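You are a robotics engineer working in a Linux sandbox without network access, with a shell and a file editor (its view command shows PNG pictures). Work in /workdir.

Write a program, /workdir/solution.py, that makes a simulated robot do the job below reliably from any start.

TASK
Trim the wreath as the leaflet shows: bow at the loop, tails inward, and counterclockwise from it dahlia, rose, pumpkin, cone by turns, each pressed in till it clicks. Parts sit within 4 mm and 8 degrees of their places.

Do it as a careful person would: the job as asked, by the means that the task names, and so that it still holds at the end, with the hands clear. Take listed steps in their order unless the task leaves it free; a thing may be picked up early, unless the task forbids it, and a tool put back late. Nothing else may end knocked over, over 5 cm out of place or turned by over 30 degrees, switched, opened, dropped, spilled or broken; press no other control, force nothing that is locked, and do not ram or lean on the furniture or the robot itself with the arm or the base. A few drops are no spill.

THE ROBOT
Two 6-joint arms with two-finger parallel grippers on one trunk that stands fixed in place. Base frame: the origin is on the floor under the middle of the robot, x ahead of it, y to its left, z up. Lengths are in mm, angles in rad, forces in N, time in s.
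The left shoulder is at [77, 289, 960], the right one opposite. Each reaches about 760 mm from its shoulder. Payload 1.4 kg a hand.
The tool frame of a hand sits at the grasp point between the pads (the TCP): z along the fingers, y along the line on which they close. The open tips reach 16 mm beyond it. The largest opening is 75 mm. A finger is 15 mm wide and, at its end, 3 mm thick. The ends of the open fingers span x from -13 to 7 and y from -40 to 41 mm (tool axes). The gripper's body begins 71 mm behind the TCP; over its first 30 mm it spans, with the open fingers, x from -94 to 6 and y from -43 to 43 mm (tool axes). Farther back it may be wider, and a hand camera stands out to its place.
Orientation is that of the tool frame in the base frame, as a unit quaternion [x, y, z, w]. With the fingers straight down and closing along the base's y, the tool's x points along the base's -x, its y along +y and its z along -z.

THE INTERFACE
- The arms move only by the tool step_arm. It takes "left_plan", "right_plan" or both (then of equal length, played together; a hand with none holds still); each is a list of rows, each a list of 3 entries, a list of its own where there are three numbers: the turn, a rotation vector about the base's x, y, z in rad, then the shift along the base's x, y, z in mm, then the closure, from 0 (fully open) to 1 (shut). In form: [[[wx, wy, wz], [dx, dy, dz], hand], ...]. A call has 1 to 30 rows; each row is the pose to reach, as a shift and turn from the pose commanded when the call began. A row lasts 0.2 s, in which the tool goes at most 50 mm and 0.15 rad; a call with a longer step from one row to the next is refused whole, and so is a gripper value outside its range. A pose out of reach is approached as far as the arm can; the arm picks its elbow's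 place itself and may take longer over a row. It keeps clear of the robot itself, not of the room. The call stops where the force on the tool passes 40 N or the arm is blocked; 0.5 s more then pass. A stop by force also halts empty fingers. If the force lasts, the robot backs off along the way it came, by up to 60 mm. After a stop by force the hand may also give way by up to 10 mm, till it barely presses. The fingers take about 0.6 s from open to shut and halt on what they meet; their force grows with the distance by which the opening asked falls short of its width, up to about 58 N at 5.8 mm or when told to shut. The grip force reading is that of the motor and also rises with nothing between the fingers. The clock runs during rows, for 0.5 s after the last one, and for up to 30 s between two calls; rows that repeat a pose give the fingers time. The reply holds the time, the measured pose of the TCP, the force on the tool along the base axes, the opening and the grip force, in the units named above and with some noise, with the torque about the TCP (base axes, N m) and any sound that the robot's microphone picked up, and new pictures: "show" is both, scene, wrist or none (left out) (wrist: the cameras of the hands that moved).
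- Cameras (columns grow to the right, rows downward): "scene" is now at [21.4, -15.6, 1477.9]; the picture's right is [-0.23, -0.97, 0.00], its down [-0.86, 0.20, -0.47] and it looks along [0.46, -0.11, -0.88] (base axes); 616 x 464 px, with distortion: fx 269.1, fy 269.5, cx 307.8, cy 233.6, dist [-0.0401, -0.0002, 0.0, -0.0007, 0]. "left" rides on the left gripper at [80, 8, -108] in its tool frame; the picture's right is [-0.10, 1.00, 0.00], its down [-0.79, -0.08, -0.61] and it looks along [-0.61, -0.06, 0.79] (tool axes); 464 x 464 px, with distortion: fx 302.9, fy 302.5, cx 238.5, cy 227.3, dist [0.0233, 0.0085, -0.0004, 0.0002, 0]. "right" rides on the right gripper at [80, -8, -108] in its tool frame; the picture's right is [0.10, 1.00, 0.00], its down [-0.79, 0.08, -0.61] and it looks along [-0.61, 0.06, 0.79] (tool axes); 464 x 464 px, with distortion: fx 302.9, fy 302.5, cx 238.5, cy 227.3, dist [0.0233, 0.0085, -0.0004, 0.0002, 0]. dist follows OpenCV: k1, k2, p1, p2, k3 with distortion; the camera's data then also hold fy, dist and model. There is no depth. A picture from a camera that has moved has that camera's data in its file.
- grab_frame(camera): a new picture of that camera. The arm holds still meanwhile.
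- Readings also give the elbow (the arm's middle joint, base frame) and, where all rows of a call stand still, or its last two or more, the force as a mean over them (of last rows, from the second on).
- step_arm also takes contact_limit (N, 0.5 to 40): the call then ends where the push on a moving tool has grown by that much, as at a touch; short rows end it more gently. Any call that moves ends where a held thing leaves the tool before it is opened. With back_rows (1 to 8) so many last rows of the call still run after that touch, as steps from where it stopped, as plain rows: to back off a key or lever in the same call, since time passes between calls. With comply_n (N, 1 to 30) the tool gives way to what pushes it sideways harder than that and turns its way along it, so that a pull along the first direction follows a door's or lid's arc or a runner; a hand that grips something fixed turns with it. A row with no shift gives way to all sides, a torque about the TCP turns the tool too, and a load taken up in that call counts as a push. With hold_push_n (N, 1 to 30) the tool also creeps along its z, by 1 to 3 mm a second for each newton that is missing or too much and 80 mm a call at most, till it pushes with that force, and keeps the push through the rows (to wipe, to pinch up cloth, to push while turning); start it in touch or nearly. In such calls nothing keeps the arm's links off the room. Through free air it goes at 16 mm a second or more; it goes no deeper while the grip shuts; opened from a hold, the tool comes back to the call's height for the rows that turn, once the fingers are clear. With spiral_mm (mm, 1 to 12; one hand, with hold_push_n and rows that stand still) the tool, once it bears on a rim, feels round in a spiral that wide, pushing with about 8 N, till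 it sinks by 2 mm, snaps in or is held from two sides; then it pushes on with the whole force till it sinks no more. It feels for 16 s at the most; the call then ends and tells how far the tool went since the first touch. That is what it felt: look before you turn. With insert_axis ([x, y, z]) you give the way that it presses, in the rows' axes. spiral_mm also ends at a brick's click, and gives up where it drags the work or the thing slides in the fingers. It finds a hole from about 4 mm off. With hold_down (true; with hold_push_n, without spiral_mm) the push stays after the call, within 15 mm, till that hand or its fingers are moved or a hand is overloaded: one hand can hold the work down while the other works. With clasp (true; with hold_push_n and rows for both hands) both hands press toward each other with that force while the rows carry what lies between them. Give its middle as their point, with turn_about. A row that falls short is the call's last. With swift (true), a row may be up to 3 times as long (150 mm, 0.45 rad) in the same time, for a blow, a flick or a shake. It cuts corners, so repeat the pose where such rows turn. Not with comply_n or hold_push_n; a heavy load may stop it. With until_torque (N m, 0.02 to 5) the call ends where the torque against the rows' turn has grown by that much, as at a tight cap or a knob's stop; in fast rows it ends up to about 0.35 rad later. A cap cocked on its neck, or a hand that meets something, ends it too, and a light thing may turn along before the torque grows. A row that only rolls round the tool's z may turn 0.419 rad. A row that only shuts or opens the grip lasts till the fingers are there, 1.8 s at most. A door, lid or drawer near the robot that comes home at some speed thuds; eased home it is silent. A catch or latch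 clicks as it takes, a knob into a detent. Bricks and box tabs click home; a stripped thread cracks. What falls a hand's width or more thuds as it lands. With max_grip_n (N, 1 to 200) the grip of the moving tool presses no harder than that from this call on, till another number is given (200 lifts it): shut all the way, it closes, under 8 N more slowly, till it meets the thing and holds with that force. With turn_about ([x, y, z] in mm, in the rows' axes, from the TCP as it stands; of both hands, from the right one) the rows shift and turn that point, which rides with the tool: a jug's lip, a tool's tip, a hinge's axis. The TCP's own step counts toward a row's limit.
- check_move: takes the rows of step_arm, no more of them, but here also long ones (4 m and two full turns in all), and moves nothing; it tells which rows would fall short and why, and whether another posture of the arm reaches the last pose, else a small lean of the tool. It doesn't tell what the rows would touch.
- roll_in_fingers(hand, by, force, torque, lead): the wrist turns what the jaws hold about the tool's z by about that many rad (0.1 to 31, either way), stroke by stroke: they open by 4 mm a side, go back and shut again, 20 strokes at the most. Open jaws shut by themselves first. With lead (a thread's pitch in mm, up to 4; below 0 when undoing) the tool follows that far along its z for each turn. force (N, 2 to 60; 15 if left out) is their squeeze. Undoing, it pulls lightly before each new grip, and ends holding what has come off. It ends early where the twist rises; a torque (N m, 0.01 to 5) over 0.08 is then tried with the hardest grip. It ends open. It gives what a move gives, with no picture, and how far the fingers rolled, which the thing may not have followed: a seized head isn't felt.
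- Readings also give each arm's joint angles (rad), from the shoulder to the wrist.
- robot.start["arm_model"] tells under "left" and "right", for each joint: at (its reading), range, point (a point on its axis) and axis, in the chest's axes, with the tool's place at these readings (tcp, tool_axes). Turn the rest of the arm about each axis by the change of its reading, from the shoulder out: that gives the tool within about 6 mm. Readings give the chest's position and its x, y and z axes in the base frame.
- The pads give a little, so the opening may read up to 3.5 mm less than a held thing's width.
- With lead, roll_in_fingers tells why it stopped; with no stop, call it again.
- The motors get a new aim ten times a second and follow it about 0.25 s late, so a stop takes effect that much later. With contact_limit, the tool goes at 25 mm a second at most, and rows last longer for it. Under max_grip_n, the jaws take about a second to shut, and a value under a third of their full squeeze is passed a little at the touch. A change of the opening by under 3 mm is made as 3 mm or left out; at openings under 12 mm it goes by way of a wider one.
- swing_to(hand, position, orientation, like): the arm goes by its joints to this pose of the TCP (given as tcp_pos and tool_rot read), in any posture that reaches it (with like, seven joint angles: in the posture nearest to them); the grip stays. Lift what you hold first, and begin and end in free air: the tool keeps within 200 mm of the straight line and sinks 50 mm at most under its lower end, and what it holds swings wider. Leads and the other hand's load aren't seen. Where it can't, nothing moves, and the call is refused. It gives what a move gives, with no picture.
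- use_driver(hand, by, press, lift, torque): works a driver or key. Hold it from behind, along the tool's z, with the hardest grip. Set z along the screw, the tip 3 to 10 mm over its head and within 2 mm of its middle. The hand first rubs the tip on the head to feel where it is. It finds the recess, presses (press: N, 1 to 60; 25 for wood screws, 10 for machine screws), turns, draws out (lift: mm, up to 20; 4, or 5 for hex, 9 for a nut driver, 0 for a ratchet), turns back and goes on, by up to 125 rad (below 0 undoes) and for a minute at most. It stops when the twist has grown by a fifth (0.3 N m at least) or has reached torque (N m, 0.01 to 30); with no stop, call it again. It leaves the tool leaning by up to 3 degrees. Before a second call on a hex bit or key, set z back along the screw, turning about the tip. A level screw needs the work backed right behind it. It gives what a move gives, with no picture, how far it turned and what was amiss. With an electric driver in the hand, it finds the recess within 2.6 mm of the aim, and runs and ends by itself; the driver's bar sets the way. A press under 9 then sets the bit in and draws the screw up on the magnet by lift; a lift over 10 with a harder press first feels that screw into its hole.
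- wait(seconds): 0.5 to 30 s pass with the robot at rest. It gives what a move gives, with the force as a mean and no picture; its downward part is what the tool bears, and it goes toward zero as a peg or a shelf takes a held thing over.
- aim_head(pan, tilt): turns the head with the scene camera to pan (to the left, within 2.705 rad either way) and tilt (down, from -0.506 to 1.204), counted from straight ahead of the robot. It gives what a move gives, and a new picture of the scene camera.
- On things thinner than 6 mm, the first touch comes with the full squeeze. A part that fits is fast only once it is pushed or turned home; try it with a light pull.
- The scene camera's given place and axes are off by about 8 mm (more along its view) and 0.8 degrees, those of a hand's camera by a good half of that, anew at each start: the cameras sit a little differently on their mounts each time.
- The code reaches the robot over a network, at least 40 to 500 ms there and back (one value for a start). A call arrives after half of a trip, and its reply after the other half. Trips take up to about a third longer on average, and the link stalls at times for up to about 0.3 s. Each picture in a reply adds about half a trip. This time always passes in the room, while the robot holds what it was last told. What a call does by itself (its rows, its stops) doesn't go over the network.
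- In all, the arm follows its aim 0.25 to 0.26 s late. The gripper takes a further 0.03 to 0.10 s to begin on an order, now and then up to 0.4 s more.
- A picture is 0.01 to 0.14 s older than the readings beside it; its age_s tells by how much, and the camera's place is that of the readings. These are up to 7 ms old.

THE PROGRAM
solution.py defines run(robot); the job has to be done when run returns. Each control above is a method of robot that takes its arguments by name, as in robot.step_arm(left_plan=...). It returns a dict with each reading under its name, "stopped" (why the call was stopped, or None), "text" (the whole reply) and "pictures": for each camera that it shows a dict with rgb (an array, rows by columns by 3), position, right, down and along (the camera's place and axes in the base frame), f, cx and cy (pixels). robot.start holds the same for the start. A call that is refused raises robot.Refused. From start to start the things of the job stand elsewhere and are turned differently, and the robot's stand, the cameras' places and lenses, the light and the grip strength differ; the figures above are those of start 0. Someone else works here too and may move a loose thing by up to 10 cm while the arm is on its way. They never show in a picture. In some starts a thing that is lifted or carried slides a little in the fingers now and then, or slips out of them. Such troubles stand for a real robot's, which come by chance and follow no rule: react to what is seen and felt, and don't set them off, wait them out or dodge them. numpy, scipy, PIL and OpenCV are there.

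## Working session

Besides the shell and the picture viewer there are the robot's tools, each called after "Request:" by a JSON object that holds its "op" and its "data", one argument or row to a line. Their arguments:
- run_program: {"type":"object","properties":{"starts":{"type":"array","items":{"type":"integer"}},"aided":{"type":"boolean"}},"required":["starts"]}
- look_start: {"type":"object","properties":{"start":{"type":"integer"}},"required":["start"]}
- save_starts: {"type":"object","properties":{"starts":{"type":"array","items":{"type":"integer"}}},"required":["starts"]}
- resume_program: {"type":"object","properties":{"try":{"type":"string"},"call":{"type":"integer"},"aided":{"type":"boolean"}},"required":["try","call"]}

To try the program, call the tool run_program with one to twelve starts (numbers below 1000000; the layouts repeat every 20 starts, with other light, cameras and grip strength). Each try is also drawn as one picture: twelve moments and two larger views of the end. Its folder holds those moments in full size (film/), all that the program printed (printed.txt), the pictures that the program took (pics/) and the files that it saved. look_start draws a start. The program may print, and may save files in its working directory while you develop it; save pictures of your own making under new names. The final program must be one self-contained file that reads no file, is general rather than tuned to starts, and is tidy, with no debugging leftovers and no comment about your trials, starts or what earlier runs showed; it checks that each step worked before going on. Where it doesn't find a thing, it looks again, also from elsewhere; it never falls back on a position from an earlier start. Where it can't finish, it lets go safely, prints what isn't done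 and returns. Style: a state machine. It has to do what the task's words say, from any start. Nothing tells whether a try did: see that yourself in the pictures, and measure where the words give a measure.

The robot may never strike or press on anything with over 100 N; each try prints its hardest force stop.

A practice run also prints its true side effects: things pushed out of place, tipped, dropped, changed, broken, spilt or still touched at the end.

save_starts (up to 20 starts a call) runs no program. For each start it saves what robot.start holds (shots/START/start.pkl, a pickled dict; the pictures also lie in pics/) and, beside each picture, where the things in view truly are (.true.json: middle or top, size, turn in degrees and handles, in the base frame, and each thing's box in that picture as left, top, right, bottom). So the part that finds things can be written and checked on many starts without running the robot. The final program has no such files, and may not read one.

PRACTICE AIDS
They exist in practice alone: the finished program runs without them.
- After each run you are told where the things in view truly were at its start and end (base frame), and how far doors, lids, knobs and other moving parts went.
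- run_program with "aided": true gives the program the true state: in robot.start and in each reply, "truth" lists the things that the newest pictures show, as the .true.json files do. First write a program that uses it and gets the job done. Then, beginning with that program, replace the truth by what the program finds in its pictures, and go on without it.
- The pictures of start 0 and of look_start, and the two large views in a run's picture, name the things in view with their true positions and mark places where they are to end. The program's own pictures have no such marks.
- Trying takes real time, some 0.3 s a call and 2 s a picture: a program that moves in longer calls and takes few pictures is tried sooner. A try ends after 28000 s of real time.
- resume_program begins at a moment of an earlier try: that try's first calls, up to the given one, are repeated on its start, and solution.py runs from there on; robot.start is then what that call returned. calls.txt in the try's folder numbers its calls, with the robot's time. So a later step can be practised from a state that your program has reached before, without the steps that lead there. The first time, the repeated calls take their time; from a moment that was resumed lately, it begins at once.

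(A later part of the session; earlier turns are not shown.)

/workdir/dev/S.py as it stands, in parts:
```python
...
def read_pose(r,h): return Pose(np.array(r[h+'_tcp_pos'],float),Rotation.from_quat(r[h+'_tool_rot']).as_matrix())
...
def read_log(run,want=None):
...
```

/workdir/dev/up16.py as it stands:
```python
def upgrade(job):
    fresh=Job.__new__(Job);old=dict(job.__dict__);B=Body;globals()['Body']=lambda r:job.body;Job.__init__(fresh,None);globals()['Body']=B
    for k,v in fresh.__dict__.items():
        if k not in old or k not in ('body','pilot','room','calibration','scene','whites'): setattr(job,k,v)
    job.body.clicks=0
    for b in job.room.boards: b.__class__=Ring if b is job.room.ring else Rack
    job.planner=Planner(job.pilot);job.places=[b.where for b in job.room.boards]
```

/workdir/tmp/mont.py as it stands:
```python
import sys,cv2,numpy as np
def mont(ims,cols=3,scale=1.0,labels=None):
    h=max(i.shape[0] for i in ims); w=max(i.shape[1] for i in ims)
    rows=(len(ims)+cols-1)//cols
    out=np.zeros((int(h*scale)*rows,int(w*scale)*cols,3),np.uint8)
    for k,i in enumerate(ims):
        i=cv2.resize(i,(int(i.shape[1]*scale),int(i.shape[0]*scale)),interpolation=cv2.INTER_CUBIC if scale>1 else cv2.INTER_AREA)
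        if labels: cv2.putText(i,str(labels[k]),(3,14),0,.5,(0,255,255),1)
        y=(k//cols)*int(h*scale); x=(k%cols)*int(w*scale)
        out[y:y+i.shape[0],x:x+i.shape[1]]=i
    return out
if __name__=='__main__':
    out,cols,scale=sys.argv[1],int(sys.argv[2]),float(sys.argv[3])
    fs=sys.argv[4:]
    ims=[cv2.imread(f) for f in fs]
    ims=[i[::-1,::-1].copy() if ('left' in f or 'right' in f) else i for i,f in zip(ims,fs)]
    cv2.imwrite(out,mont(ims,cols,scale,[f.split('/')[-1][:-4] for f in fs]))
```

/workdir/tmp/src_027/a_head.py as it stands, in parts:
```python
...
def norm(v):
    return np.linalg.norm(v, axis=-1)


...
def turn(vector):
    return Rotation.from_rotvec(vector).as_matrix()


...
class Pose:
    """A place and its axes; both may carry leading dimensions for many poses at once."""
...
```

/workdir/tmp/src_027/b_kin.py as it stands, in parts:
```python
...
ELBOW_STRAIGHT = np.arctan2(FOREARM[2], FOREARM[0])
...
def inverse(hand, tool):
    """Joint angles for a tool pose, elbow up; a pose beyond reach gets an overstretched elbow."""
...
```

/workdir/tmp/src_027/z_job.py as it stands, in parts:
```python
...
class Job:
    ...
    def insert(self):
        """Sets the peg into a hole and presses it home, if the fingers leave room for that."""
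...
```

View /workdir/runs/027_start116/film.png

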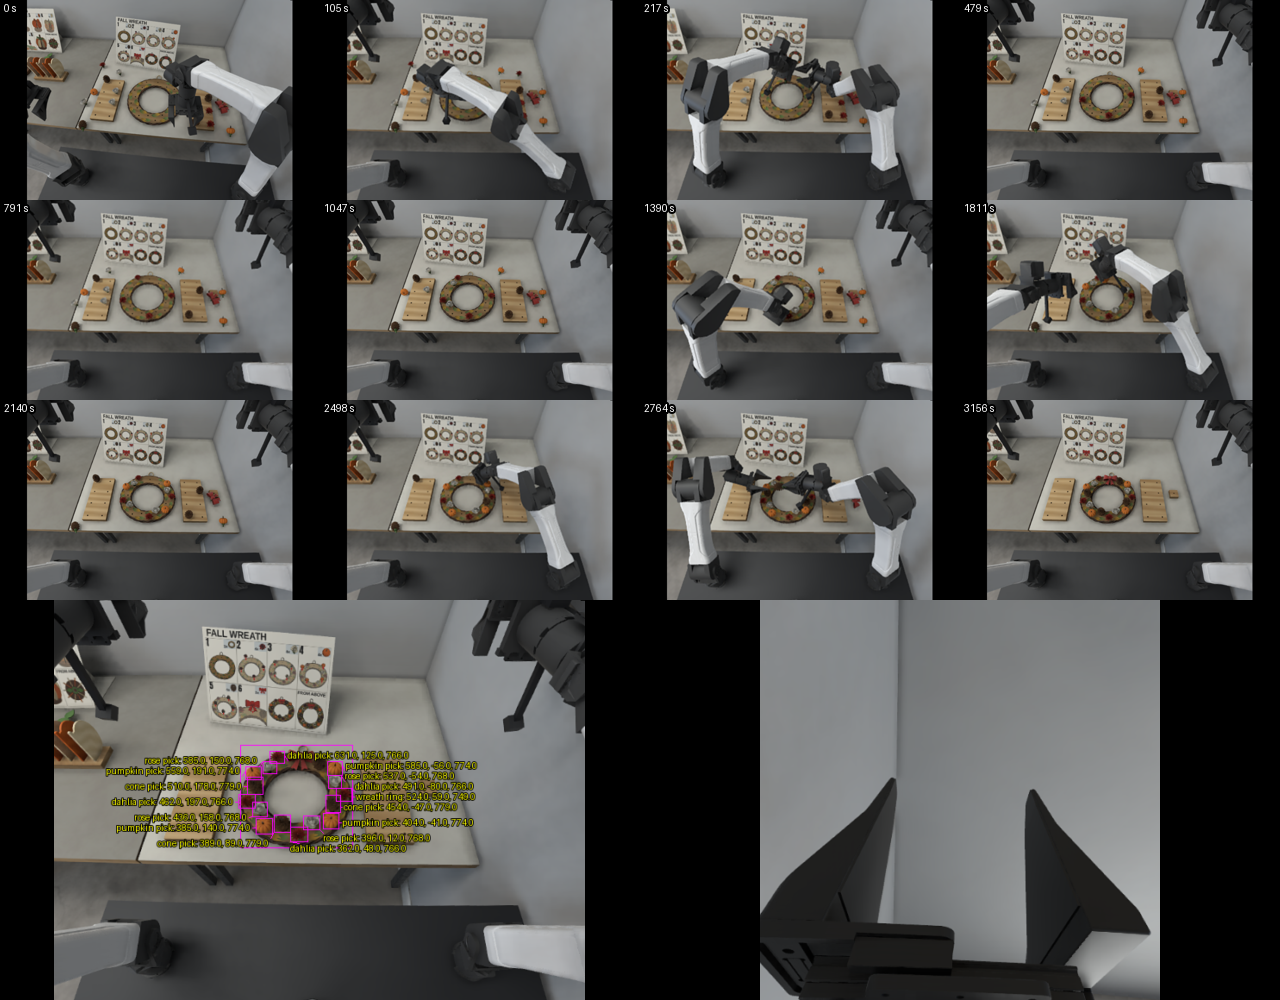

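```bash
cd /workdir && awk '/#395 /,/#440 /' runs/027_start116/dev.txt | cut -c1-330 | head -80
```

```text
   #395 r  6 [ 14.5  13.4 -62.6] -> [625.1 146.6 842.3] F [-2.5 -1.1  0. ] w 43.7 45.8 t 721.5 
   #396 r  3 [ -3.   -0.  -15.1] -> [622.1 146.2 827.1] F [0.1 0.9 0.8] w 43.7 45.1 t 722.9 
   #397 r  2 [-0.8  1.3  0.1] -> [622.6 146.8 827. ] F [3.5 1.4 0.5] w 43.7 45.3 t 724.2 
   #398 r  2 [-1.3  0.8  0.2] -> [621.3 147.2 823.2] F [0.8 0.6 0.7] w 43.7 45.3 t 725.4 
   #399 r  8 [-13.8 -11.  -41.2] -> [619.6 147.  820.4] F [-0.9 -1.3  2.7] w 43.7 45.0 t 727.8 
  partly [-2.5 -1.1 -3.2] [-0.9 -1.3  2.7]
   #400 r  16 [ -9.5  -6.4 -19.1] -> [618.3 146.7 819.1] F [1.  0.8 6.1] w 43.7 45.2 t 731.7 
  partly [-4.  -1.6 -4.4] [1.  0.8 6.1]
   #401 r  19 [ -9.6  -7.  -18.4] -> [616.7 147.3 818.1] F [0.9 1.1 6.6] w 43.7 45.3 t 736.3 
PECK [-0.6 -0.8 -0.5] [-5.4 -0.8 -5.5] surface 0.00 [0.9 1.1 6.6]
   #402 r  10 [27.8 24.5 64.1] -> [617.9 149.7 822. ] F [-0.9  0.4  1.3] w 43.5 45.2 t 739.1 
  lowered [-2.8  2.7 -1.9] of 14.00
   #403 r  5 [ 3.9 -1.6 -1.3] -> [620.6 149.5 821.9] F [-0.3  0.3  1.2] w 43.5 44.6 t 740.8 
   #404 r  2 [ 2.  -2.3 -1.2] -> [622.4 148.5 821.4] F [-3.3 -2.5  1.4] w 43.5 44.9 t 742.0 
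   #405 r  2 [ 1.  -2.3 -0.7] -> [623.4 148.4 822.4] F [0.4 0.9 0.7] w 43.5 44.6 t 743.2 
   #406 r  2 [ 0.  -2.2 -1.7] -> [623.3 147.6 821.7] F [0.5 0.8 1.9] w 43.5 45.1 t 744.3 
   #407 r  9 [-13.9 -11.1 -45.3] -> [624.3 149.4 818.6] F [-0.6 -2.   5.3] w 43.5 44.9 t 746.9 
PECK [ 0.2  2.  -2.1] [ 1.6  3.5 -5.3] surface -5.50 [-0.6 -2.   5.3]
   #408 r  10 [14.2  9.1 44.4] -> [624.6 145.4 816. ] F [1.3 2.1 0.5] w 43.5 45.3 t 749.7 
   #409 r  2 [-0.9  0.2  4.8] -> [623.4 144.3 816.3] F [ 0.6  1.3 -0.5] w 43.5 44.5 t 750.9 
   #410 r  2 [0.3 1.3 4.5] -> [621.6 143.  817.5] F [-0.4 -0.6 -0.5] w 43.5 44.4 t 752.0 
   #411 r  2 [1.7 3.1 3.3] -> [621.8 143.1 817.6] F [-0.8 -0.1  0.1] w 43.5 44.9 t 753.2 
   #412 r  8 [-13.9 -11.1 -40.7] -> [621.  143.5 807.7] F [0.5 0.7 2.1] w 43.5 45.0 t 755.5 
PECK [-2.3 -3.5 -5.8] [ -2.7  -4.  -15.7] surface -5.38 [0.5 0.7 2.1]
   #413 r  7 [12.8 10.  31.7] -> [621.  142.8 809.7] F [-1.2 -0.1  1.8] w 43.5 43.9 t 757.7 
  lowered [ -2.4  -3.7 -13.9] of 14.00
   #414 r  24 [0. 0. 0.] -> [620.1 142.6 812.3] F [-1.5 -0.4  0.1] w 43.5 44.8 t 763.3 
PRESS 19.80 slant 0.27 lag 226.37 [ -2.6  -4.3 -11.3] [-1.5 -0.4  0.1]
   #415 r  24 [0. 0. 0.] -> [622.2 142.7 812.8] F [-3.9 -2.7  1.5] w 43.5 44.9 t 768.9 
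PRESS 19.60 slant 0.27 lag 224.46 [ -1.5  -3.6 -10.8] [-3.9 -2.7  1.5]
   #416 r  3 [-0.2 -0.2 -0.1] -> [622.2 143.  809.7] F [-0.8  0.1  2.8] w 43.5 44.6 t 770.2 
SET 1 pecks 3 room 7.13 tip [ -1.3  -3.  -13.9]
   #417 r  2 [0. 0. 0.] -> [621.8 141.9 805.7] F [-0.2  0.6 -0.5] w 52.4 0.1 t 771.4 
   #418 r  8 [-18.3 -14.6  90.8] -> [602.5 126.6 893.9] F [1.8 1.3 0.3] w 52.4 0.0 t 773.8 
   #419 r  2 [0. 0. 0.] -> [602.2 126.4 894.1] F [-0.2 -0.8 -0.9] w 75.0 0.1 t 775.1 
== examine #419 t 775.10 cpu 52 mb 213 18:01:35
   #420 r  14 [ 163.9 -240.4  216.1] -> [ 767.7 -111.3 1024.2] F [-4.5 -1.9 -1.2] w 75.0 0.0 t 779.3 ['stopped in row 14 (right hand): the arm was blocked; the commanded pose is now the measured one']
SETBACK the right hand didn't get through 
== recover #420 t 779.30 cpu 52 mb 213 18:01:38
   #421 wait {'seconds': 0.5}
== choose #421 t 780.60 cpu 52 mb 213 18:01:39
   #422 r  17 [-276.7 -187.6  288.4] -> [ 486.7 -297.7 1350.5] F [-0.3  0.3  0.8] w 75.0 0.0 t 785.3 ['stopped in row 17 (right hand): the arm was blocked; the commanded pose is now the measured one']
SETBACK the right hand didn't get to its rest 
== recover #422 t 785.30 cpu 52 mb 213 18:01:43
   #423 wait {'seconds': 0.5}
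== choose #423 t 786.50 cpu 52 mb 213 18:01:44
   #424 r  7 [ -2.4  -2.8 -85.6] -> [ 486.1 -299.2 1255.4] F [ 0.7 -0.8  1.3] w 75.0 0.0 t 788.7 
   #425 wait {'seconds': 0.5}
   #426 wait {'seconds': 0.5}
   #427 grab_frame {'camera': 'scene'}
spots [([646.0, 141.0], 0.72)]
== examine #427 t 791.20 cpu 55 mb 213 18:01:53
   #428 l  13 [ 109.8 -166.2 -391.4] -> [594.9 128.4 876.1] F [-0.9  1.4 -0.5] w 75.0 0.0 t 798.5 
   #429 wait {'seconds': 0.5}
   #430 wait {'seconds': 0.5}
   #431 grab_frame {'camera': 'left'}
   #432 l  22 [14.1 49.  -7.9] -> [607.3 179.2 865.4] F [-2.   0.4 -1.1] w 75.0 0.0 t 806.8 
   #433 wait {'seconds': 0.5}
   #434 wait {'seconds': 0.5}
   #435 grab_frame {'camera': 'left'}
   #436 l  10 [  8.7 -32.8  36.4] -> [616.2 145.9 895.8] F [ 0.6  0.7 -0.5] w 75.0 0.1 t 813.4 
   #437 l  3 [-26.5 -11.1 -32.7] -> [591.8 134.7 869.2] F [ 1.4 -2.  -0.8] w 75.0 0.0 t 814.7 
   #438 wait {'seconds': 0.5}
   #439 wait {'seconds': 0.5}
   #440 wait {'seconds': 0.5}
```

```bash
cd /workdir && awk '/#980 /,/#1000 /' runs/027_start119/dev.txt | cut -c1-360 | head -50; cat src/i_pilot.py src/h_space.py
```

```text
   #980 r  7 [ 12.4  18.4 -65.3] -> [603.9 150.  803.8] F [ 0.2  1.6 -0.7] w 40.8 49.5 t 1680.1 
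   #981 r  5 [ -4.5   0.5 -13.3] -> [598.8 151.3 787.2] F [-0.8  0.  -0.7] w 40.8 49.8 t 1681.8 
   #982 r  2 [ 0.6 -0.8  3.3] -> [598.5 150.5 787.2] F [ 0.2  0.6 -0.3] w 40.8 49.9 t 1682.9 
   #983 r  2 [ 1.7 -0.9  3.3] -> [599.4 149.6 788.3] F [-0.1 -0.3  0.9] w 40.8 49.7 t 1684.0 
   #984 r  2 [ 1.4 -0.8  2.2] -> [599.1 149.5 788.6] F [ 3.2  1.4 -0.1] w 40.8 49.4 t 1685.2 
   #985 r  8 [-13.5 -11.5 -38.1] -> [598.9 148.8 785.6] F [-0.7 -1.4  3.2] w 40.8 49.7 t 1687.5 
PECK [-2.4  0.6  1.6] [-2.7 -0.1 -1.4] surface 0.00 [-0.7 -1.4  3.2]
   #986 r  8 [15.6 10.7 37.5] -> [601.5 148.9 794.4] F [0.9 0.  0.1] w 40.8 49.7 t 1689.8 
   #987 r  2 [-0.3 -0.2 -6.3] -> [602.2 148.5 790.6] F [-1.3  0.7 -0.1] w 40.8 49.7 t 1690.9 
   #988 r  2 [-1.3  0.5 -2.5] -> [601.  148.2 787.3] F [0.9 0.8 0.1] w 40.8 50.1 t 1692.0 
   #989 r  2 [-0.5  1.2  0.8] -> [601.  149.3 786.8] F [-0.6 -0.4  0.1] w 40.8 50.3 t 1693.1 
   #990 r  8 [-13.6 -11.5 -37.7] -> [600.4 149.3 775.4] F [2.3 0.7 0.6] w 40.8 49.9 t 1695.4 
PECK [ 0.6 -1.  -0.2] [  0.7  -1.9 -11.6] surface -1.41 [2.3 0.7 0.6]
   #991 r  5 [13.6 10.6 22.9] -> [601.7 149.8 775.3] F [-2.6 -0.8  1.4] w 40.8 49.8 t 1697.1 
  lowered [  1.3   0.  -11.6] of 14.00
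   #992 r  24 [0. 0. 0.] -> [602.4 151.1 774.8] F [-0.3  0.1 -0.1] w 40.8 49.7 t 1702.6 
PRESS 22.00 slant 0.27 lag 218.96 [  3.3   0.3 -12. ] [-0.3  0.1 -0.1]
   #993 r  24 [0. 0. 0.] -> [600.  150.3 770.3] F [0.2 0.6 0.5] w 40.8 49.8 t 1706.1 ['stopped in row 14 (right hand): the arm was blocked (hand on something outside); the commanded pose is now the measured one']
PRESS 22.40 slant 0.27 lag 224.55 [  1.6  -1.7 -16.6] [0.2 0.6 0.5]
   #994 r  3 [1.1 0.7 2.7] -> [605.5 153.1 778.2] F [1.3 2.1 0.5] w 40.8 49.5 t 1707.4 
SET 11 pecks 2 room 11.31 tip [ 4.9  4.3 -8.5]
   #995 r  2 [0. 0. 0.] -> [604.9 152.7 777.5] F [0.1 0.2 0.6] w 49.7 0.1 t 1708.7 
   #996 r  10 [-14.8 -18.8  87.7] -> [584.  129.9 852.9] F [ 1.6  1.1 -0.4] w 49.7 0.2 t 1711.4 
   #997 r  2 [0. 0. 0.] -> [582.6 128.8 850.7] F [ 0.4  0.9 -0.5] w 74.8 0.1 t 1712.7 
== examine #997 t 1712.70 cpu 125 mb 213 18:18:31
   #998 r  18 [ 126.8 -194.9  236.6] -> [ 711.4  -61.9 1085. ] F [-0.9 -0.5  0. ] w 74.8 0.0 t 1717.2 
   #999 r  11 [-221.   194.9 -208.3] -> [492.9 128.3 886.5] F [-1.4 -1.2  0.1] w 74.8 0.0 t 1720.1 
   #1000 wait {'seconds': 0.5}
# ---------------------------------------------------------------- finding ways and viewpoints

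REST = np.array([0.0, -0.25, 1.65, 0.2, np.pi / 2, 0.0])


def grid_of(*axes):
    return [values.ravel() for values in np.meshgrid(*axes, indexing="ij")]


def in_open_view(local):
    """Whether points in a hand camera's axes fall into the picture and clear of the open hand."""
    x, y = np.moveaxis(local[..., :2] / np.maximum(local[..., 2:], 1e-3), -1, 0)
    return (np.abs(x) < 0.68) & (y > -0.68) & ((y < -0.16) | ((np.abs(x) < 0.18) & (y < 0.3)))


class Pilot:
    """Moves the arms through the free air above the things on the table."""

    def __init__(self, body):
        self.body = body
        self.room = None
        self.loads = dict.fromkeys(HANDS)

    def spheres(self, hand, q=None):
        q = self.body.q(hand) if q is None else q
        return arm_spheres(hand, q, self.body.models[hand].tool(q), self.body.width(hand), self.loads[hand])

    def air(self, hand, q, mind_other=True):
        """The room that an arm has at these joint angles."""
        if q.ndim > 1 and len(q) > 4 * BATCH:
            return np.concatenate([self.air(hand, some, mind_other) for some in np.array_split(q, 2)])
        centres, radii = self.spheres(hand, q)
        distance = np.minimum(centres[..., 2] - CLUTTER_Z, room_distance(self.room, centres))
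        room = np.minimum((distance - radii).min(-1), own_gap(hand, q, self.body.width(hand), self.loads[hand]))
        if mind_other:
            room = np.minimum(room, sphere_gaps(centres, radii, *self.spheres(OTHER[hand])))
        return room

    def _free(self, hand, start, goal, margin):
        """Whether the straight way in joint space keeps the margin, or at least what its ends have."""
        shares = np.linspace(0, 1, 3 + int(np.abs(goal - start).max() / 0.045))[:, None]
        room = self.air(hand, start + shares * (goal - start))
        along = np.abs(goal - start).max() * shares[:, 0]
        needed = np.minimum(room[0] + 40 * along, room[-1] + 40 * along[::-1]) - 2
        return (room >= np.minimum(needed, margin)).all()

    def way(self, hand, goal, margin=12.0):
        """The joint angles at the ends and corners of a free way to the goal, or None.

        Short steps into roomier air branch out from both ends, till two branches see each other.
        """
        trees = [[self.body.q(hand)]], [[goal]]
        pair, random = [tree[0] for tree in trees], np.random.default_rng(0)
        for attempt in range(240):
            if pair and self._free(hand, pair[0][-1], pair[1][-1], margin):
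                return self._shortened(hand, pair[0] + pair[1][::-1], margin)
            mine, theirs = trees if attempt % 2 else trees[::-1]
            branch, pair = mine[int(len(mine) * random.uniform() ** 0.5)], None
            stops = branch[-1] + random.uniform(0.02, 0.35, (32, 1)) * random.normal(size=(32, 6))
            stops = np.clip(stops, JOINT_LOW + 0.02, JOINT_HIGH - 0.02)
            worth = np.minimum(self.air(hand, stops), 30.0 + attempt) - 25 * norm(stops - theirs[0][0])
            for stop in stops[np.argsort(-worth)[:3]]:
                roomy = self.air(hand, stop) > min(margin, self.air(hand, branch[-1]))
                if roomy and self._free(hand, branch[-1], stop, margin):
                    mine.append(branch + [stop])
                    nearest = min(theirs, key=lambda other: norm(other[-1] - stop))
                    pair = [mine[-1], nearest] if attempt % 2 else [nearest, mine[-1]]
                    break
        return None

    def _shortened(self, hand, stops, margin):
        way, here = stops[:1], 0
        while here < len(stops) - 1:
            here = next(far for far in range(len(stops) - 1, here, -1)
                        if far == here + 1 or self._free(hand, stops[here], stops[far], margin))
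            way.append(stops[here])
        return way

    def travel(self, hand, goal):
        """Goes to these joint angles; tells whether it got there."""
        if joint_room(goal) < -0.03 or self.air(hand, goal, mind_other=False) < -3:
            return False
        for within in (12.0, 25.0):
            way = self.way(hand, goal)
            if way is None or any(self.body.follow(hand, [b], start=a) for a, b in zip(way, way[1:])):
                return False
            self.body.still(hand)
            shift, swing = self.body.tool(hand).gap(self.body.models[hand].tool(goal))
            if shift < within and swing < 0.09:
                return True
        return False

    def rest(self, hand):
        if np.abs(self.body.q(hand) - REST).max() < 0.06:
            return True
        return self.travel(hand, REST) if self.room else not self.body.follow(hand, [REST])

    def viewpoints(self, hand, target, distances, margin=12.0, mind_other=True):
        """Joint angles and camera poses from which the open hand's camera sees a point."""
        model = self.body.models[hand]
        swing, lean, roll, distance, drop = grid_of(rad(np.arange(-90, 91, 18)), rad(np.arange(-20, 81, 10)),
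                                                    rad(np.arange(-90, 91, 30)), distances, [0.42, 0.2])
        rot = leaning(outward(hand, target) + swing, lean, roll)
        mount = model.mount()
        sight = unit(np.c_[0 * drop, -drop, 1 + 0 * drop]) * distance[:, None]
        tools = Pose(target - apply(rot, mount.place(sight)), rot)
        q = model.joints(tools)
        good = np.flatnonzero((joint_room(q) > 0.03) & (stretch(q) < 0.75) & (tools.pos[:, 2] > CLUTTER_Z))
        good = good[self.air(hand, q[good], mind_other=mind_other) > margin]
        return q[good], tools[good] @ mount
# ---------------------------------------------------------------- free space

CLUTTER_Z = 822.0
BATCH = 100
PLATE_MIDDLE, PLATE_HALF = np.array([50.0, 0.0, 750.0]), np.array([122.0, 412.0, 144.0])
TRUNK_MIDDLE, TRUNK_HALF = np.array([0.0, 0.0, 1200.0]), np.array([75.0, 110.0, 320.0])
FINGER_SECTIONS = np.array([[16, -6, 6, 2.5], [0, -20, 7, 6], [-20, -38, 8, 11], [-40, -57, 9, 20],
                            [-50, -88, 10, 24], [-66, -92, 11, 24]], float)


def finger_spheres():
    spheres = []
    for z in (14.5, 10.5, 6, 1, -5, -12, -20, -30, -42, -57):
        low, high, thick = (np.interp(-z, -FINGER_SECTIONS[:, 0], column) for column in FINGER_SECTIONS.T[1:])
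        count = 2 + int((high - low - thick) / max(6.0, 1.1 * thick))
        spheres += [(x, thick / 2, z, thick / 2) for x in np.linspace(low + thick / 2, high - thick / 2, count)]
    return np.array(spheres)


FINGER = finger_spheres()
PALM = np.array([(x, y, -75, 16) for x in (-80, -56, -32, -8) for y in (-28, 0, 28)]
                + [(-44, 0, z, 33) for z in (-100, -125, -150)]
                + [(-85, 0, -97, 20), (88, 0, -118, 19), (55, 0, -117, 14), (30, 0, -117, 14), (5, 0, -117, 14)], float)


def hand_spheres(opening, load=None):
    """Centres and radii of spheres that fill a hand and what it holds, in the tool's frame."""
    spheres = np.vstack([FINGER, FINGER * [1, -1, 1, 1], PALM])
    if load is not None:
        centres, radii = load.kind.spheres()
        spheres = np.vstack([spheres, np.c_[load.pose.place(centres), radii]])
    slides = np.zeros((len(spheres), 3))
    slides[:2 * len(FINGER), 1] = np.repeat([0.5, -0.5], len(FINGER))
    return spheres[:, :3] + np.multiply.outer(opening, slides), spheres[:, 3]


def link_spheres(hand, q):
    """Centres and radii of spheres that fill the arm behind the hand."""
    shoulder, elbow, wrist, flange = np.moveaxis(forward(hand, q)[1], -2, 0)
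    across = np.cross(UP, wrist - arm_base(hand))
    motor = flange + 62.0 * unit(np.cross(flange - wrist, across))
    forearm = [wrist + share * (elbow - wrist) for share in (0.25, 0.5, 0.75)]
    centres = [flange, motor, wrist, elbow, (shoulder + elbow) / 2, *forearm]
    return np.stack(centres, -2), np.array([45.0, 42.0, 64.0, 66.0, 50.0, 52.0, 52.0, 52.0])


def arm_spheres(hand, q, tool, opening, load=None):
    centres, radii = hand_spheres(opening, load)
    links, link_radii = link_spheres(hand, q)
    return np.concatenate([tool.place(centres), links], -2), np.r_[radii, link_radii]


def sphere_gaps(centres, radii, others, other_radii):
    """The smallest gap between two sets of spheres."""
    if centres.ndim > others.ndim and len(centres) > BATCH:
        return np.concatenate([sphere_gaps(some, radii, others, other_radii) for some in np.array_split(centres, 2)])
    square = ((centres ** 2).sum(-1)[..., :, None] + (others ** 2).sum(-1)[..., None, :]
              - 2 * centres @ np.swapaxes(others, -1, -2))
    return (np.sqrt(np.maximum(square, 0)) - radii[:, None] - other_radii).min((-1, -2))


def own_gap(hand, q, opening, load=None):
    """The gap that the robot reckons between an arm and its trunk, its plate and that arm's own foot."""
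    tool, joints = forward(hand, q)
    centres, radii = arm_spheres(hand, q, tool, opening, load)
    plate, trunk = box_distance(centres - PLATE_MIDDLE, PLATE_HALF), box_distance(centres - TRUNK_MIDDLE, TRUNK_HALF)
    shoulder, elbow = np.moveaxis(joints, -2, 0)[:2]
    foot = np.stack([shoulder - 60 * UP, shoulder, shoulder + (elbow - shoulder) / 3], -2)
    to_foot = sphere_gaps(tool.place(PALM[:, :3]), PALM[:, 3], foot, np.array([72.0, 72.0, 60.0]))
    return np.minimum((np.minimum(plate, trunk) - radii).min(-1), to_foot)


def room_distance(room, points):
    """To the wall, the leaflet and whatever stands on the next table."""
    x, y = np.moveaxis(in_plan(room.leaflet, points[..., :2]), -1, 0)
    rise, z = unit(LEAFLET_RISE), points[..., 2] - TABLE_Z
    leaflet = np.maximum.reduce([z * rise[0] - x * rise[2], np.abs(y) - LEAFLET_WIDTH / 2, z - LEAFLET_RISE[2]]) - 12
    neighbour = np.maximum(room.left - points[..., 1], z - 170)
    return np.minimum.reduce([points[..., 1] - room.wall, leaflet, neighbour])


def table_distance(room, points):
    """To the table and the boards on it."""
    xy, z = points[..., :2], points[..., 2]
    block = np.maximum(box_distance(in_plan(room.block, xy), BLOCK_HALF[:2] + 3), z - TABLE_Z - 2 * BLOCK_HALF[2])
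    boards = [np.maximum(board.outline(in_plan(board.where, xy)), z - BOARD_Z) for board in room.boards]
    return np.minimum.reduce([z - TABLE_Z, block, *boards])


def parts_distance(parts, points):
    flat = points.reshape(-1, 3)
    distance = np.full(len(flat), 99.0)
    low = np.flatnonzero(flat[:, 2] < CLUTTER_Z + 40)
    x, y = flat[low, :2].T
    for part in parts:
        close = low[(np.abs(x - part.middle[0]) < 80) & (np.abs(y - part.middle[1]) < 80)]
        distance[close] = np.minimum(distance[close], part.distance(flat[close]))
    return distance.reshape(points.shape[:-1])
```

```bash
cd /workdir && cat tmp/byaw.py; sed -n 1,200p src/b_kin.py; cat dev/S.py | head -60
```

```text
"byaw.py RUN...: bow's pose at its hole in the last scene picture"
import sys;sys.path.insert(0,'/workdir/dev')
from S import *
ims=[];lab=[]
for run in sys.argv[1:]:
    job=state_of(run,99999);L=read_log(run,[]);i=max(i for i,l in enumerate(L) if l[1].get('camera')=='scene')
    v=View('scene',read_log(run,[i])[i][2]['pictures']['scene']);v.pose=job.scene.pose
    s=Sight(v,job.whites['scene']);p=seated(job.room.ring,0)
    f=fit_part(p,spread([.01,.01,.2],[3,3,1]),[s]);print(run,np.degrees(turn_vector(f.part.pose.rot@p.pose.rot.T)),f.part.middle-p.middle,f.head)
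    ims.append(overlay(p,[s],400,110));lab.append(run)
tiles(ims,lab,1600)
# ---------------------------------------------------------------- arm kinematics

UPPER_ARM = 264.0
FOREARM = np.array([245.0, 0.0, 60.0])
WRIST_LINK = 74.0
FLANGE_TO_TOOL = Pose(np.array([166.3, 0.0, -44.0]), np.array([[0.0, 0, 1], [0, 1, 0], [-1, 0, 0]]))
ELBOW_STRAIGHT = np.arctan2(FOREARM[2], FOREARM[0])
JOINT_LOW = np.array([-1.9, -1.45, ELBOW_STRAIGHT + 0.22, -1.5, 0.1, -2.02])
JOINT_HIGH = np.array([1.9, 2.0, 2.95, 1.5, 3.04, 2.02])
JOINT_STIFFNESS = 1000 * np.array([80.0, 80.0, 80.0, 10.0, 10.0, 10.0])
FINGERS_DOWN = np.diag([-1.0, 1.0, -1.0])
FULL_OPENING = 75.0


def arm_base(hand):
    return np.array([60.0, 300.0 * HANDS[hand], 960.0])


def forward(hand, q):
    """The tool's pose and the places of shoulder, elbow, wrist and flange for joint angles q."""
    side = HANDS[hand]
    rot = axis_turn(2, -side * q[..., 0])
    shoulder = arm_base(hand) + 20.0 * rot[..., 0]
    rot = rot @ axis_turn(1, q[..., 1])
    elbow = shoulder + UPPER_ARM * rot[..., 2]
    rot = rot @ axis_turn(1, q[..., 2] - np.pi / 2)
    wrist = elbow + rot @ FOREARM
    rot = rot @ axis_turn(1, q[..., 3])
    flange = wrist + WRIST_LINK * rot[..., 0]
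    rot = rot @ axis_turn(2, side * (q[..., 4] - np.pi / 2)) @ axis_turn(0, -side * q[..., 5])
    return Pose(flange, rot) @ FLANGE_TO_TOOL, np.stack([shoulder, elbow, wrist, flange], -2)


def inverse(hand, tool):
    """Joint angles for a tool pose, elbow up; a pose beyond reach gets an overstretched elbow."""
    side = HANDS[hand]
    flange = tool @ FLANGE_TO_TOOL.inverse()
    offset = flange.pos - arm_base(hand)
    yaw = np.arctan2(offset[..., 1], offset[..., 0])
    m = axis_turn(2, -yaw) @ flange.rot
    pitch = (np.arctan2(-m[..., 2, 0], m[..., 0, 0]) + np.pi / 2) % (2 * np.pi) - np.pi / 2
    sway = np.arcsin(np.clip(m[..., 1, 0], -1, 1))
    roll = np.arctan2(-m[..., 1, 2], m[..., 1, 1])
    out = norm(offset[..., :2]) - 20.0 - WRIST_LINK * np.cos(pitch)
    high = offset[..., 2] + WRIST_LINK * np.sin(pitch)
    length = norm(FOREARM)
    cosine = (out ** 2 + high ** 2 - UPPER_ARM ** 2 - length ** 2) / (2 * UPPER_ARM * length)
    bend = np.arccos(np.clip(cosine, -1, 1)) - np.maximum(cosine - 1, 0)
    shoulder = np.arctan2(out, high) - np.arctan2(length * np.sin(bend), UPPER_ARM + length * np.cos(bend))
    elbow = bend + ELBOW_STRAIGHT
    return np.stack([-side * yaw, shoulder, elbow, pitch - shoulder - elbow + np.pi / 2,
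                     side * sway + np.pi / 2, -side * roll], -1)


def joint_strain(hand, q, point, slant):
    """How far beyond q the soft joints have to be aimed for a point of the tool to push down with one newton.

    The push may lean, by up to a slope, towards the line in which the arm is stiffest.
    """
    places = forward(hand, q + np.vstack([np.zeros(6), 1e-4 * np.eye(6)]))[0].place(point)
    levers = (places[1:] - places[0]) / 1e-4
    bends = levers / JOINT_STIFFNESS[:, None]
    give = levers.T @ bends
    sideways = np.linalg.solve(give[:2, :2], give[:2, 2])
    return bends @ np.r_[unit(sideways) * min(norm(sideways), slant), -1.0]


def joint_room(q):
    """How far the tightest joint is from its limit."""
    return np.minimum(q - JOINT_LOW, JOINT_HIGH - q).min(-1)


def stretch(q):
    """A cost that rises to one as a joint nears its limit or the arm its full length."""
    room = np.minimum(joint_room(q), (q[..., 2] - ELBOW_STRAIGHT) ** 2 / 2)
    return np.exp(-np.maximum(room, -1) / 0.1)


def leaning(azimuth, lean, roll=0.0):
    """Tool axes with the fingers leaning from straight down towards an azimuth, the camera under them."""
    return axis_turn(2, azimuth) @ axis_turn(1, -np.asarray(lean)) @ FINGERS_DOWN @ axis_turn(2, roll)


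def outward(hand, point):
    offset = np.asarray(point)[..., :2] - arm_base(hand)[:2]
    return np.arctan2(offset[..., 1], offset[..., 0])


class ArmModel:
    """How an arm and its camera truly stand for the joint angles that the motors read.

    The errors are: six joint offsets, the base's shift and tilt, the sag of four joints,
    the play of two wrist joints, and the turn and shift of the camera on its mount.
    """
    PRIOR = np.r_[0.0, rad(0.55), np.zeros(7), rad([0.0, -1.05, 0.03, 0.0, 0.3, 0.48, 0.13, 0.14]), np.zeros(6)]
    SPREAD = np.r_[rad([0.5, 0.5, 0.5, 2.7, 2.7, 2.7]), 12.0, 12.0, 5.0,
                   rad([0.4, 0.4, 0.02, 0.03, 0.1, 0.2, 0.04, 0.05]), rad([0.35] * 3), [5.0] * 3]
    BASE_PLAY = rad(0.1)

    def __init__(self, hand, mount):
        self.hand = hand
        self.given_mount = mount
        self.errors = self.PRIOR.copy()

    def _bend(self, q, errors):
        tool, joints = forward(self.hand, q)
        weight = tool.place([-36.0, 0.0, -96.0])
        radial = unit(joints[..., 0, :] - arm_base(self.hand))
        shoulder, elbow, wrist, flange = np.moveaxis((joints * radial[..., None, :]).sum(-1), -1, 0)
        at_wrist = (weight * radial).sum(-1) - wrist + 0.25 * (flange - wrist)
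        at_elbow = at_wrist + 2.0 * (wrist - elbow)
        at_shoulder = at_elbow + 3.25 * (elbow - shoulder)
        sway_axis = HANDS[self.hand] * np.cross(unit(joints[..., 3, :] - joints[..., 2, :]), np.cross(UP, radial))
        at_flange = (np.cross(UP, weight - joints[..., 3, :]) * sway_axis).sum(-1)
        torques = np.stack([at_shoulder, at_elbow, at_wrist, at_flange], -1) * 0.00981
        bend = np.zeros(np.broadcast_shapes(q.shape, errors[..., :6].shape)) + errors[..., :6]
        bend[..., 1:5] += errors[..., 11:15] * torques
        bend[..., 3:5] += errors[..., 15:17] * np.tanh(torques[..., 2:] / 0.1)
        return bend

    def _base(self, errors):
        tilt = axis_turn(0, errors[..., 9]) @ axis_turn(1, errors[..., 10])
        return Pose(arm_base(self.hand) + errors[..., 6:9] - tilt @ arm_base(self.hand), tilt)

    def tool(self, q, errors=None):
        errors = self.errors if errors is None else errors
        return self._base(errors) @ forward(self.hand, q + self._bend(q, errors))[0]

    def mount(self, errors=None):
        errors = self.errors if errors is None else errors
        return Pose(self.given_mount.pos + errors[..., 20:], turn(errors[..., 17:20]) @ self.given_mount.rot)

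    def joints(self, tool):
        """The motor angles that bring the tool truly to this pose."""
        q = inverse(self.hand, self._base(self.errors).inverse() @ tool)
        return q - self._bend(q - self._bend(q, self.errors), self.errors)
import sys,glob,pickle,time,os
sys.path.insert(0,'/workdir/tmp')
for _f in sorted(glob.glob('/workdir/src/*.py'))+['/workdir/dev/tail.py']: exec(compile(open(_f).read(),_f,'exec'))
np.set_printoptions(precision=2,suppress=True,linewidth=170)
from mont import mont
class _Q:
    n=0;clock=0;truth=None
    def say(s,*a): print(*a)
LOG=_Q()
def read_pose(r,h): return Pose(np.array(r[h+'_tcp_pos'],float),Rotation.from_quat(r[h+'_tool_rot']).as_matrix())
def models_of(start): return {h:ArmModel(h,read_pose(start,h).inverse()@given_pose(start['pictures'][h])) for h in HANDS}
def true_ring(start):
    t=[t for t in start['truth'] if 'ring' in t['name']][0];a=rad(t['yaw']+90)
    return Ring(np.array([t['centre'][0]-21*np.cos(a),t['centre'][1]-21*np.sin(a),a]))
def read_log(run,want=None):
    "list of (name,args,reply); pictures decoded for the calls in want (all if None). Index = call number less the resume offset"
    L=[];f=open('/workdir/runs/%s/log.pk'%run,'rb')
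    while True:
        try: n,k,r=pickle.load(f)
        except Exception: return L
        if want is None or len(L) in want:
            for p in r['pictures'].values(): p['rgb']=cv2.imdecode(p['rgb'],1)
        else: r['pictures']={}
        L.append((n,k,r))
def offset_of(run):
    import re;m=re.search(r"^RESUME=\('[^']*', (\d+)",open('/workdir/runs/%s/solution.py'%run).read(),re.M);return int(m.group(1)) if m else 0
def state_of(run,call=None):
    cs=sorted(int(f.split('state')[-1][:-3]) for f in glob.glob('/workdir/runs/%s/state*.pk'%run))
    c=cs[0] if call is None else max(x for x in cs if x<=call)
    return restore('/workdir/runs/%s/state%d.pk'%(run,c))[0]
def log_views(L,models):
    play={h:0. for h in HANDS};prev=L[0][2];out=[]
    for i,(n,k,r) in enumerate(L):
        r={**prev,'pictures':{},**r}
        for h in HANDS:
            dq=inverse(h,read_pose(r,h))[0]-inverse(h,read_pose(prev,h))[0];play[h]=np.clip(play[h]+dq,-ArmModel.BASE_PLAY,ArmModel.BASE_PLAY)
        prev=r
        for c,p in r.get('pictures',{}).items():
            if n=='grab_frame' and c!=k['camera']:continue
            v=View(c,p);v.call=i;v.r=r;v.qs={h:inverse(h,read_pose(r,h))-np.eye(6)[0]*play[h] for h in HANDS}
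            if c in HANDS:
                v.q=inverse(c,v.pose@models[c].given_mount.inverse());v.q[0]-=play[c];v.opening=r[c+'_width']
            out.append(v)
    return out
def repose(v,models):
    if v.camera in HANDS: m=models[v.camera];v.tool=m.tool(v.q);v.pose=v.tool@m.mount()
def up(v): return (v.rgb[::-1,::-1,::-1] if v.camera!='scene' else v.rgb[...,::-1]).copy()
def true_things(L):
    T=[]
    for n,k,r in L:
        for t in r.get('truth') or []:
            if ('pick' in t['name'] or 'bow' in t['name']) and not any(u['name']==t['name'] and norm(np.array(u['centre'])-t['centre'])<10 for u in T): T.append(t)
    return T
_logs={}
def load_fit(path):
    kind,S,a,k,fit,score,truth=restore(path);run=path.split('runs/')[1].split('/')[0]
    if run not in _logs:
        _logs.clear();f=open('/workdir/runs/%s/log.pk'%run,'rb');_logs[run]=[]
        try:
            while True: _logs[run].append(pickle.load(f)[2]['pictures'])
```

```bash
cd /workdir && cat > tmp/osc.py <<'E'
import sys;sys.path.insert(0,'/workdir/dev')
from S import *
rows=[]
for d in sorted(glob.glob('/workdir/runs/027_*')):
    run=d.split('/')[-1];L=read_log(run,[]);prev=dict(L[0][2])
    for i,(n,k,r) in enumerate(L):
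        if n=='step_arm':
            h='left' if 'left_plan' in k else 'right';plan=k[h+'_plan'];p0=read_pose(prev,h)
            if norm(np.array(plan[-1][1]))>90 and len(plan)>=7:
                P=Pose(p0.pos+np.array([x[1] for x in plan]),turn(np.array([x[0] for x in plan]))@p0.rot)
                q=inverse(h,P);err=read_pose(r,h).pos-P.pos[-1]
                rows.append((norm(err),run,i,h,err,q[:,2].min()-ELBOW_STRAIGHT,q[-1,2]-ELBOW_STRAIGHT,q[-1],np.abs(np.diff(q,axis=0)).max(0),r['stopped']))
        prev.update(r)
rows.sort(key=lambda x:-x[0])
print(len(rows),np.percentile([r[0] for r in rows],[50,90,99,99.9]))
for r in rows[:22]: print('%.0f'%r[0],r[1][-3:],r[2],r[3][0],r[4].round(),'%.2f %.2f'%r[5:7],r[7],r[8][:3],bool(r[9]))
E
python3 tmp/osc.py; python3 tmp/byaw.py $(ls runs | grep ^027_)
```

```text
2743 [ 3.37  5.8   8.57 13.86]
86 116 420 r [  2.   3. -86.] 0.24 0.24 [0.35 1.09 0.48 0.04 2.2  0.97] [0.03 0.   0.05] True
85 116 422 r [ 2.  3. 85.] 0.41 1.41 [-0.   -0.25  1.65  0.2   1.57  0.  ] [0.02 0.1  0.07] True
14 119 996 r [ -6.  -4. -12.] 0.34 0.62 [ 0.65  1.12  0.86  0.15  1.42 -0.02] [0.   0.04 0.04] False
14 102 1043 r [ -5.  -7. -11.] 0.17 1.35 [ 0.69  0.49  1.59  0.51  1.54 -0.  ] [0.04 0.04 0.06] False
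11 119 999 r [ 3. -5. 10.] 0.73 0.95 [0.89 0.88 1.19 0.46 2.18 1.7 ] [0.05 0.01 0.03] False
11 116 1711 r [ 2. -3. 11.] 0.71 0.71 [0.65 1.04 0.95 0.2  1.87 0.32] [0.02 0.03 0.04] False
11 111 173 r [-1.  2. 11.] 0.67 0.87 [-0.05  0.93  1.11  0.41  1.56 -0.01] [0.02 0.04 0.02] False
11 103 1247 r [ 2. -2. 10.] 1.42 1.87 [-0.15  0.28  2.11  0.37  0.97 -0.98] [0.02 0.05 0.05] False
10 111 953 r [ 2.  2. 10.] 1.06 1.26 [-0.03  0.65  1.5   0.67  0.96 -1.04] [0.03 0.05 0.02] False
10 109 657 r [-1.  3.  9.] 0.41 0.61 [ 0.26  1.09  0.85  0.81  1.85 -1.98] [0.03 0.05 0.02] False
10 119 343 l [2. 3. 9.] 0.69 0.90 [0.47 0.86 1.14 0.56 1.99 1.19] [0.05 0.01 0.03] False
10 111 1104 l [-4. -0.  9.] 0.85 0.85 [-0.28  0.9   1.09  0.59  1.12 -0.62] [0.02 0.1  0.05] False
10 105 1138 l [1. 3. 9.] 0.46 0.65 [0.23 1.03 0.9  0.93 2.42 1.62] [0.06 0.01 0.03] False
9 113 22 l [-4.  3. -8.] 0.29 1.14 [ 0.11  0.67  1.38  1.01  0.69 -1.98] [0.05 0.04 0.09] False
9 113 601 r [-3. -2. -9.] 1.12 1.12 [-0.08  0.77  1.36 -0.02  1.6  -0.01] [0.02 0.01 0.  ] False
9 116 72 r [-6. -3. -6.] 0.38 2.10 [ 0.47  0.15  2.34 -0.16  1.17 -1.91] [0.   0.05 0.1 ] False
9 105 462 l [ 1. -5.  8.] 0.82 1.01 [-0.18  0.84  1.25  0.54  1.73  0.16] [0.02 0.04 0.02] False
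9 115 1116 r [-2.  1.  9.] 1.01 1.01 [0.67 0.72 1.25 0.64 1.56 0.01] [0.   0.02 0.03] False
9 102 1031 r [-2.  2.  9.] 0.60 0.71 [-0.13  0.98  0.95  0.94  1.57  1.62] [0.05 0.04 0.02] False
9 103 1540 r [-2.  2. -8.] 1.22 1.22 [ 0.31  0.38  1.46 -0.02  1.65 -0.16] [0.01 0.01 0.08] False
9 111 287 l [-3.  0. -8.] 1.93 1.93 [-0.13  0.1   2.17  0.3   1.35 -0.38] [0.08 0.   0.02] False
9 109 1026 l [ 0. -0. -9.] 1.57 1.57 [ 0.81  0.28  1.81 -1.08  1.9   0.12] [0.01 0.01 0.08] False
027_start102 [0.02 0.02 0.4 ] [-1.62 -0.14 -0.13] 0.3933451365825265
027_start103 [ 0.01 -0.01 -0.36] [-0.02 -0.13  0.01] 0.21573980904557766
027_start104 [ 0.04  0.03 -0.57] [-0.27 -0.4  -0.03] 0.3428286195500318
027_start105 [ 0.04  0.01 -0.2 ] [0.13 1.48 0.02] 0.34463286376833824
027_start107 [ 0.05  0.06 -0.81] [0.58 0.56 0.04] 0.3845445820990768
027_start109 [ 0.05  0.02 -0.75] [1.6  0.27 0.15] 0.26450937204262653
027_start111 [ 0.01 -0.05 -0.33] [-0.11  0.04 -0.01] 0.5034675326821836
027_start112 [0.02 0.06 1.25] [-0.1  -0.79 -0.02] 0.44543252811646
027_start113 [ 0.02  0.02 -0.35] [ 1.22 -0.97  0.11] 0.22462957508280743
027_start115 [0.   0.01 1.33] [-0.99  0.22 -0.1 ] 0.33991504771966485
027_start116 [-0.    0.02 -1.03] [ 0.14 -1.56 -0.01] 0.4394566032890989
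027_start119 [-0.02  0.02 -0.09] [0.62 0.18 0.03] 0.4344694568257085
```

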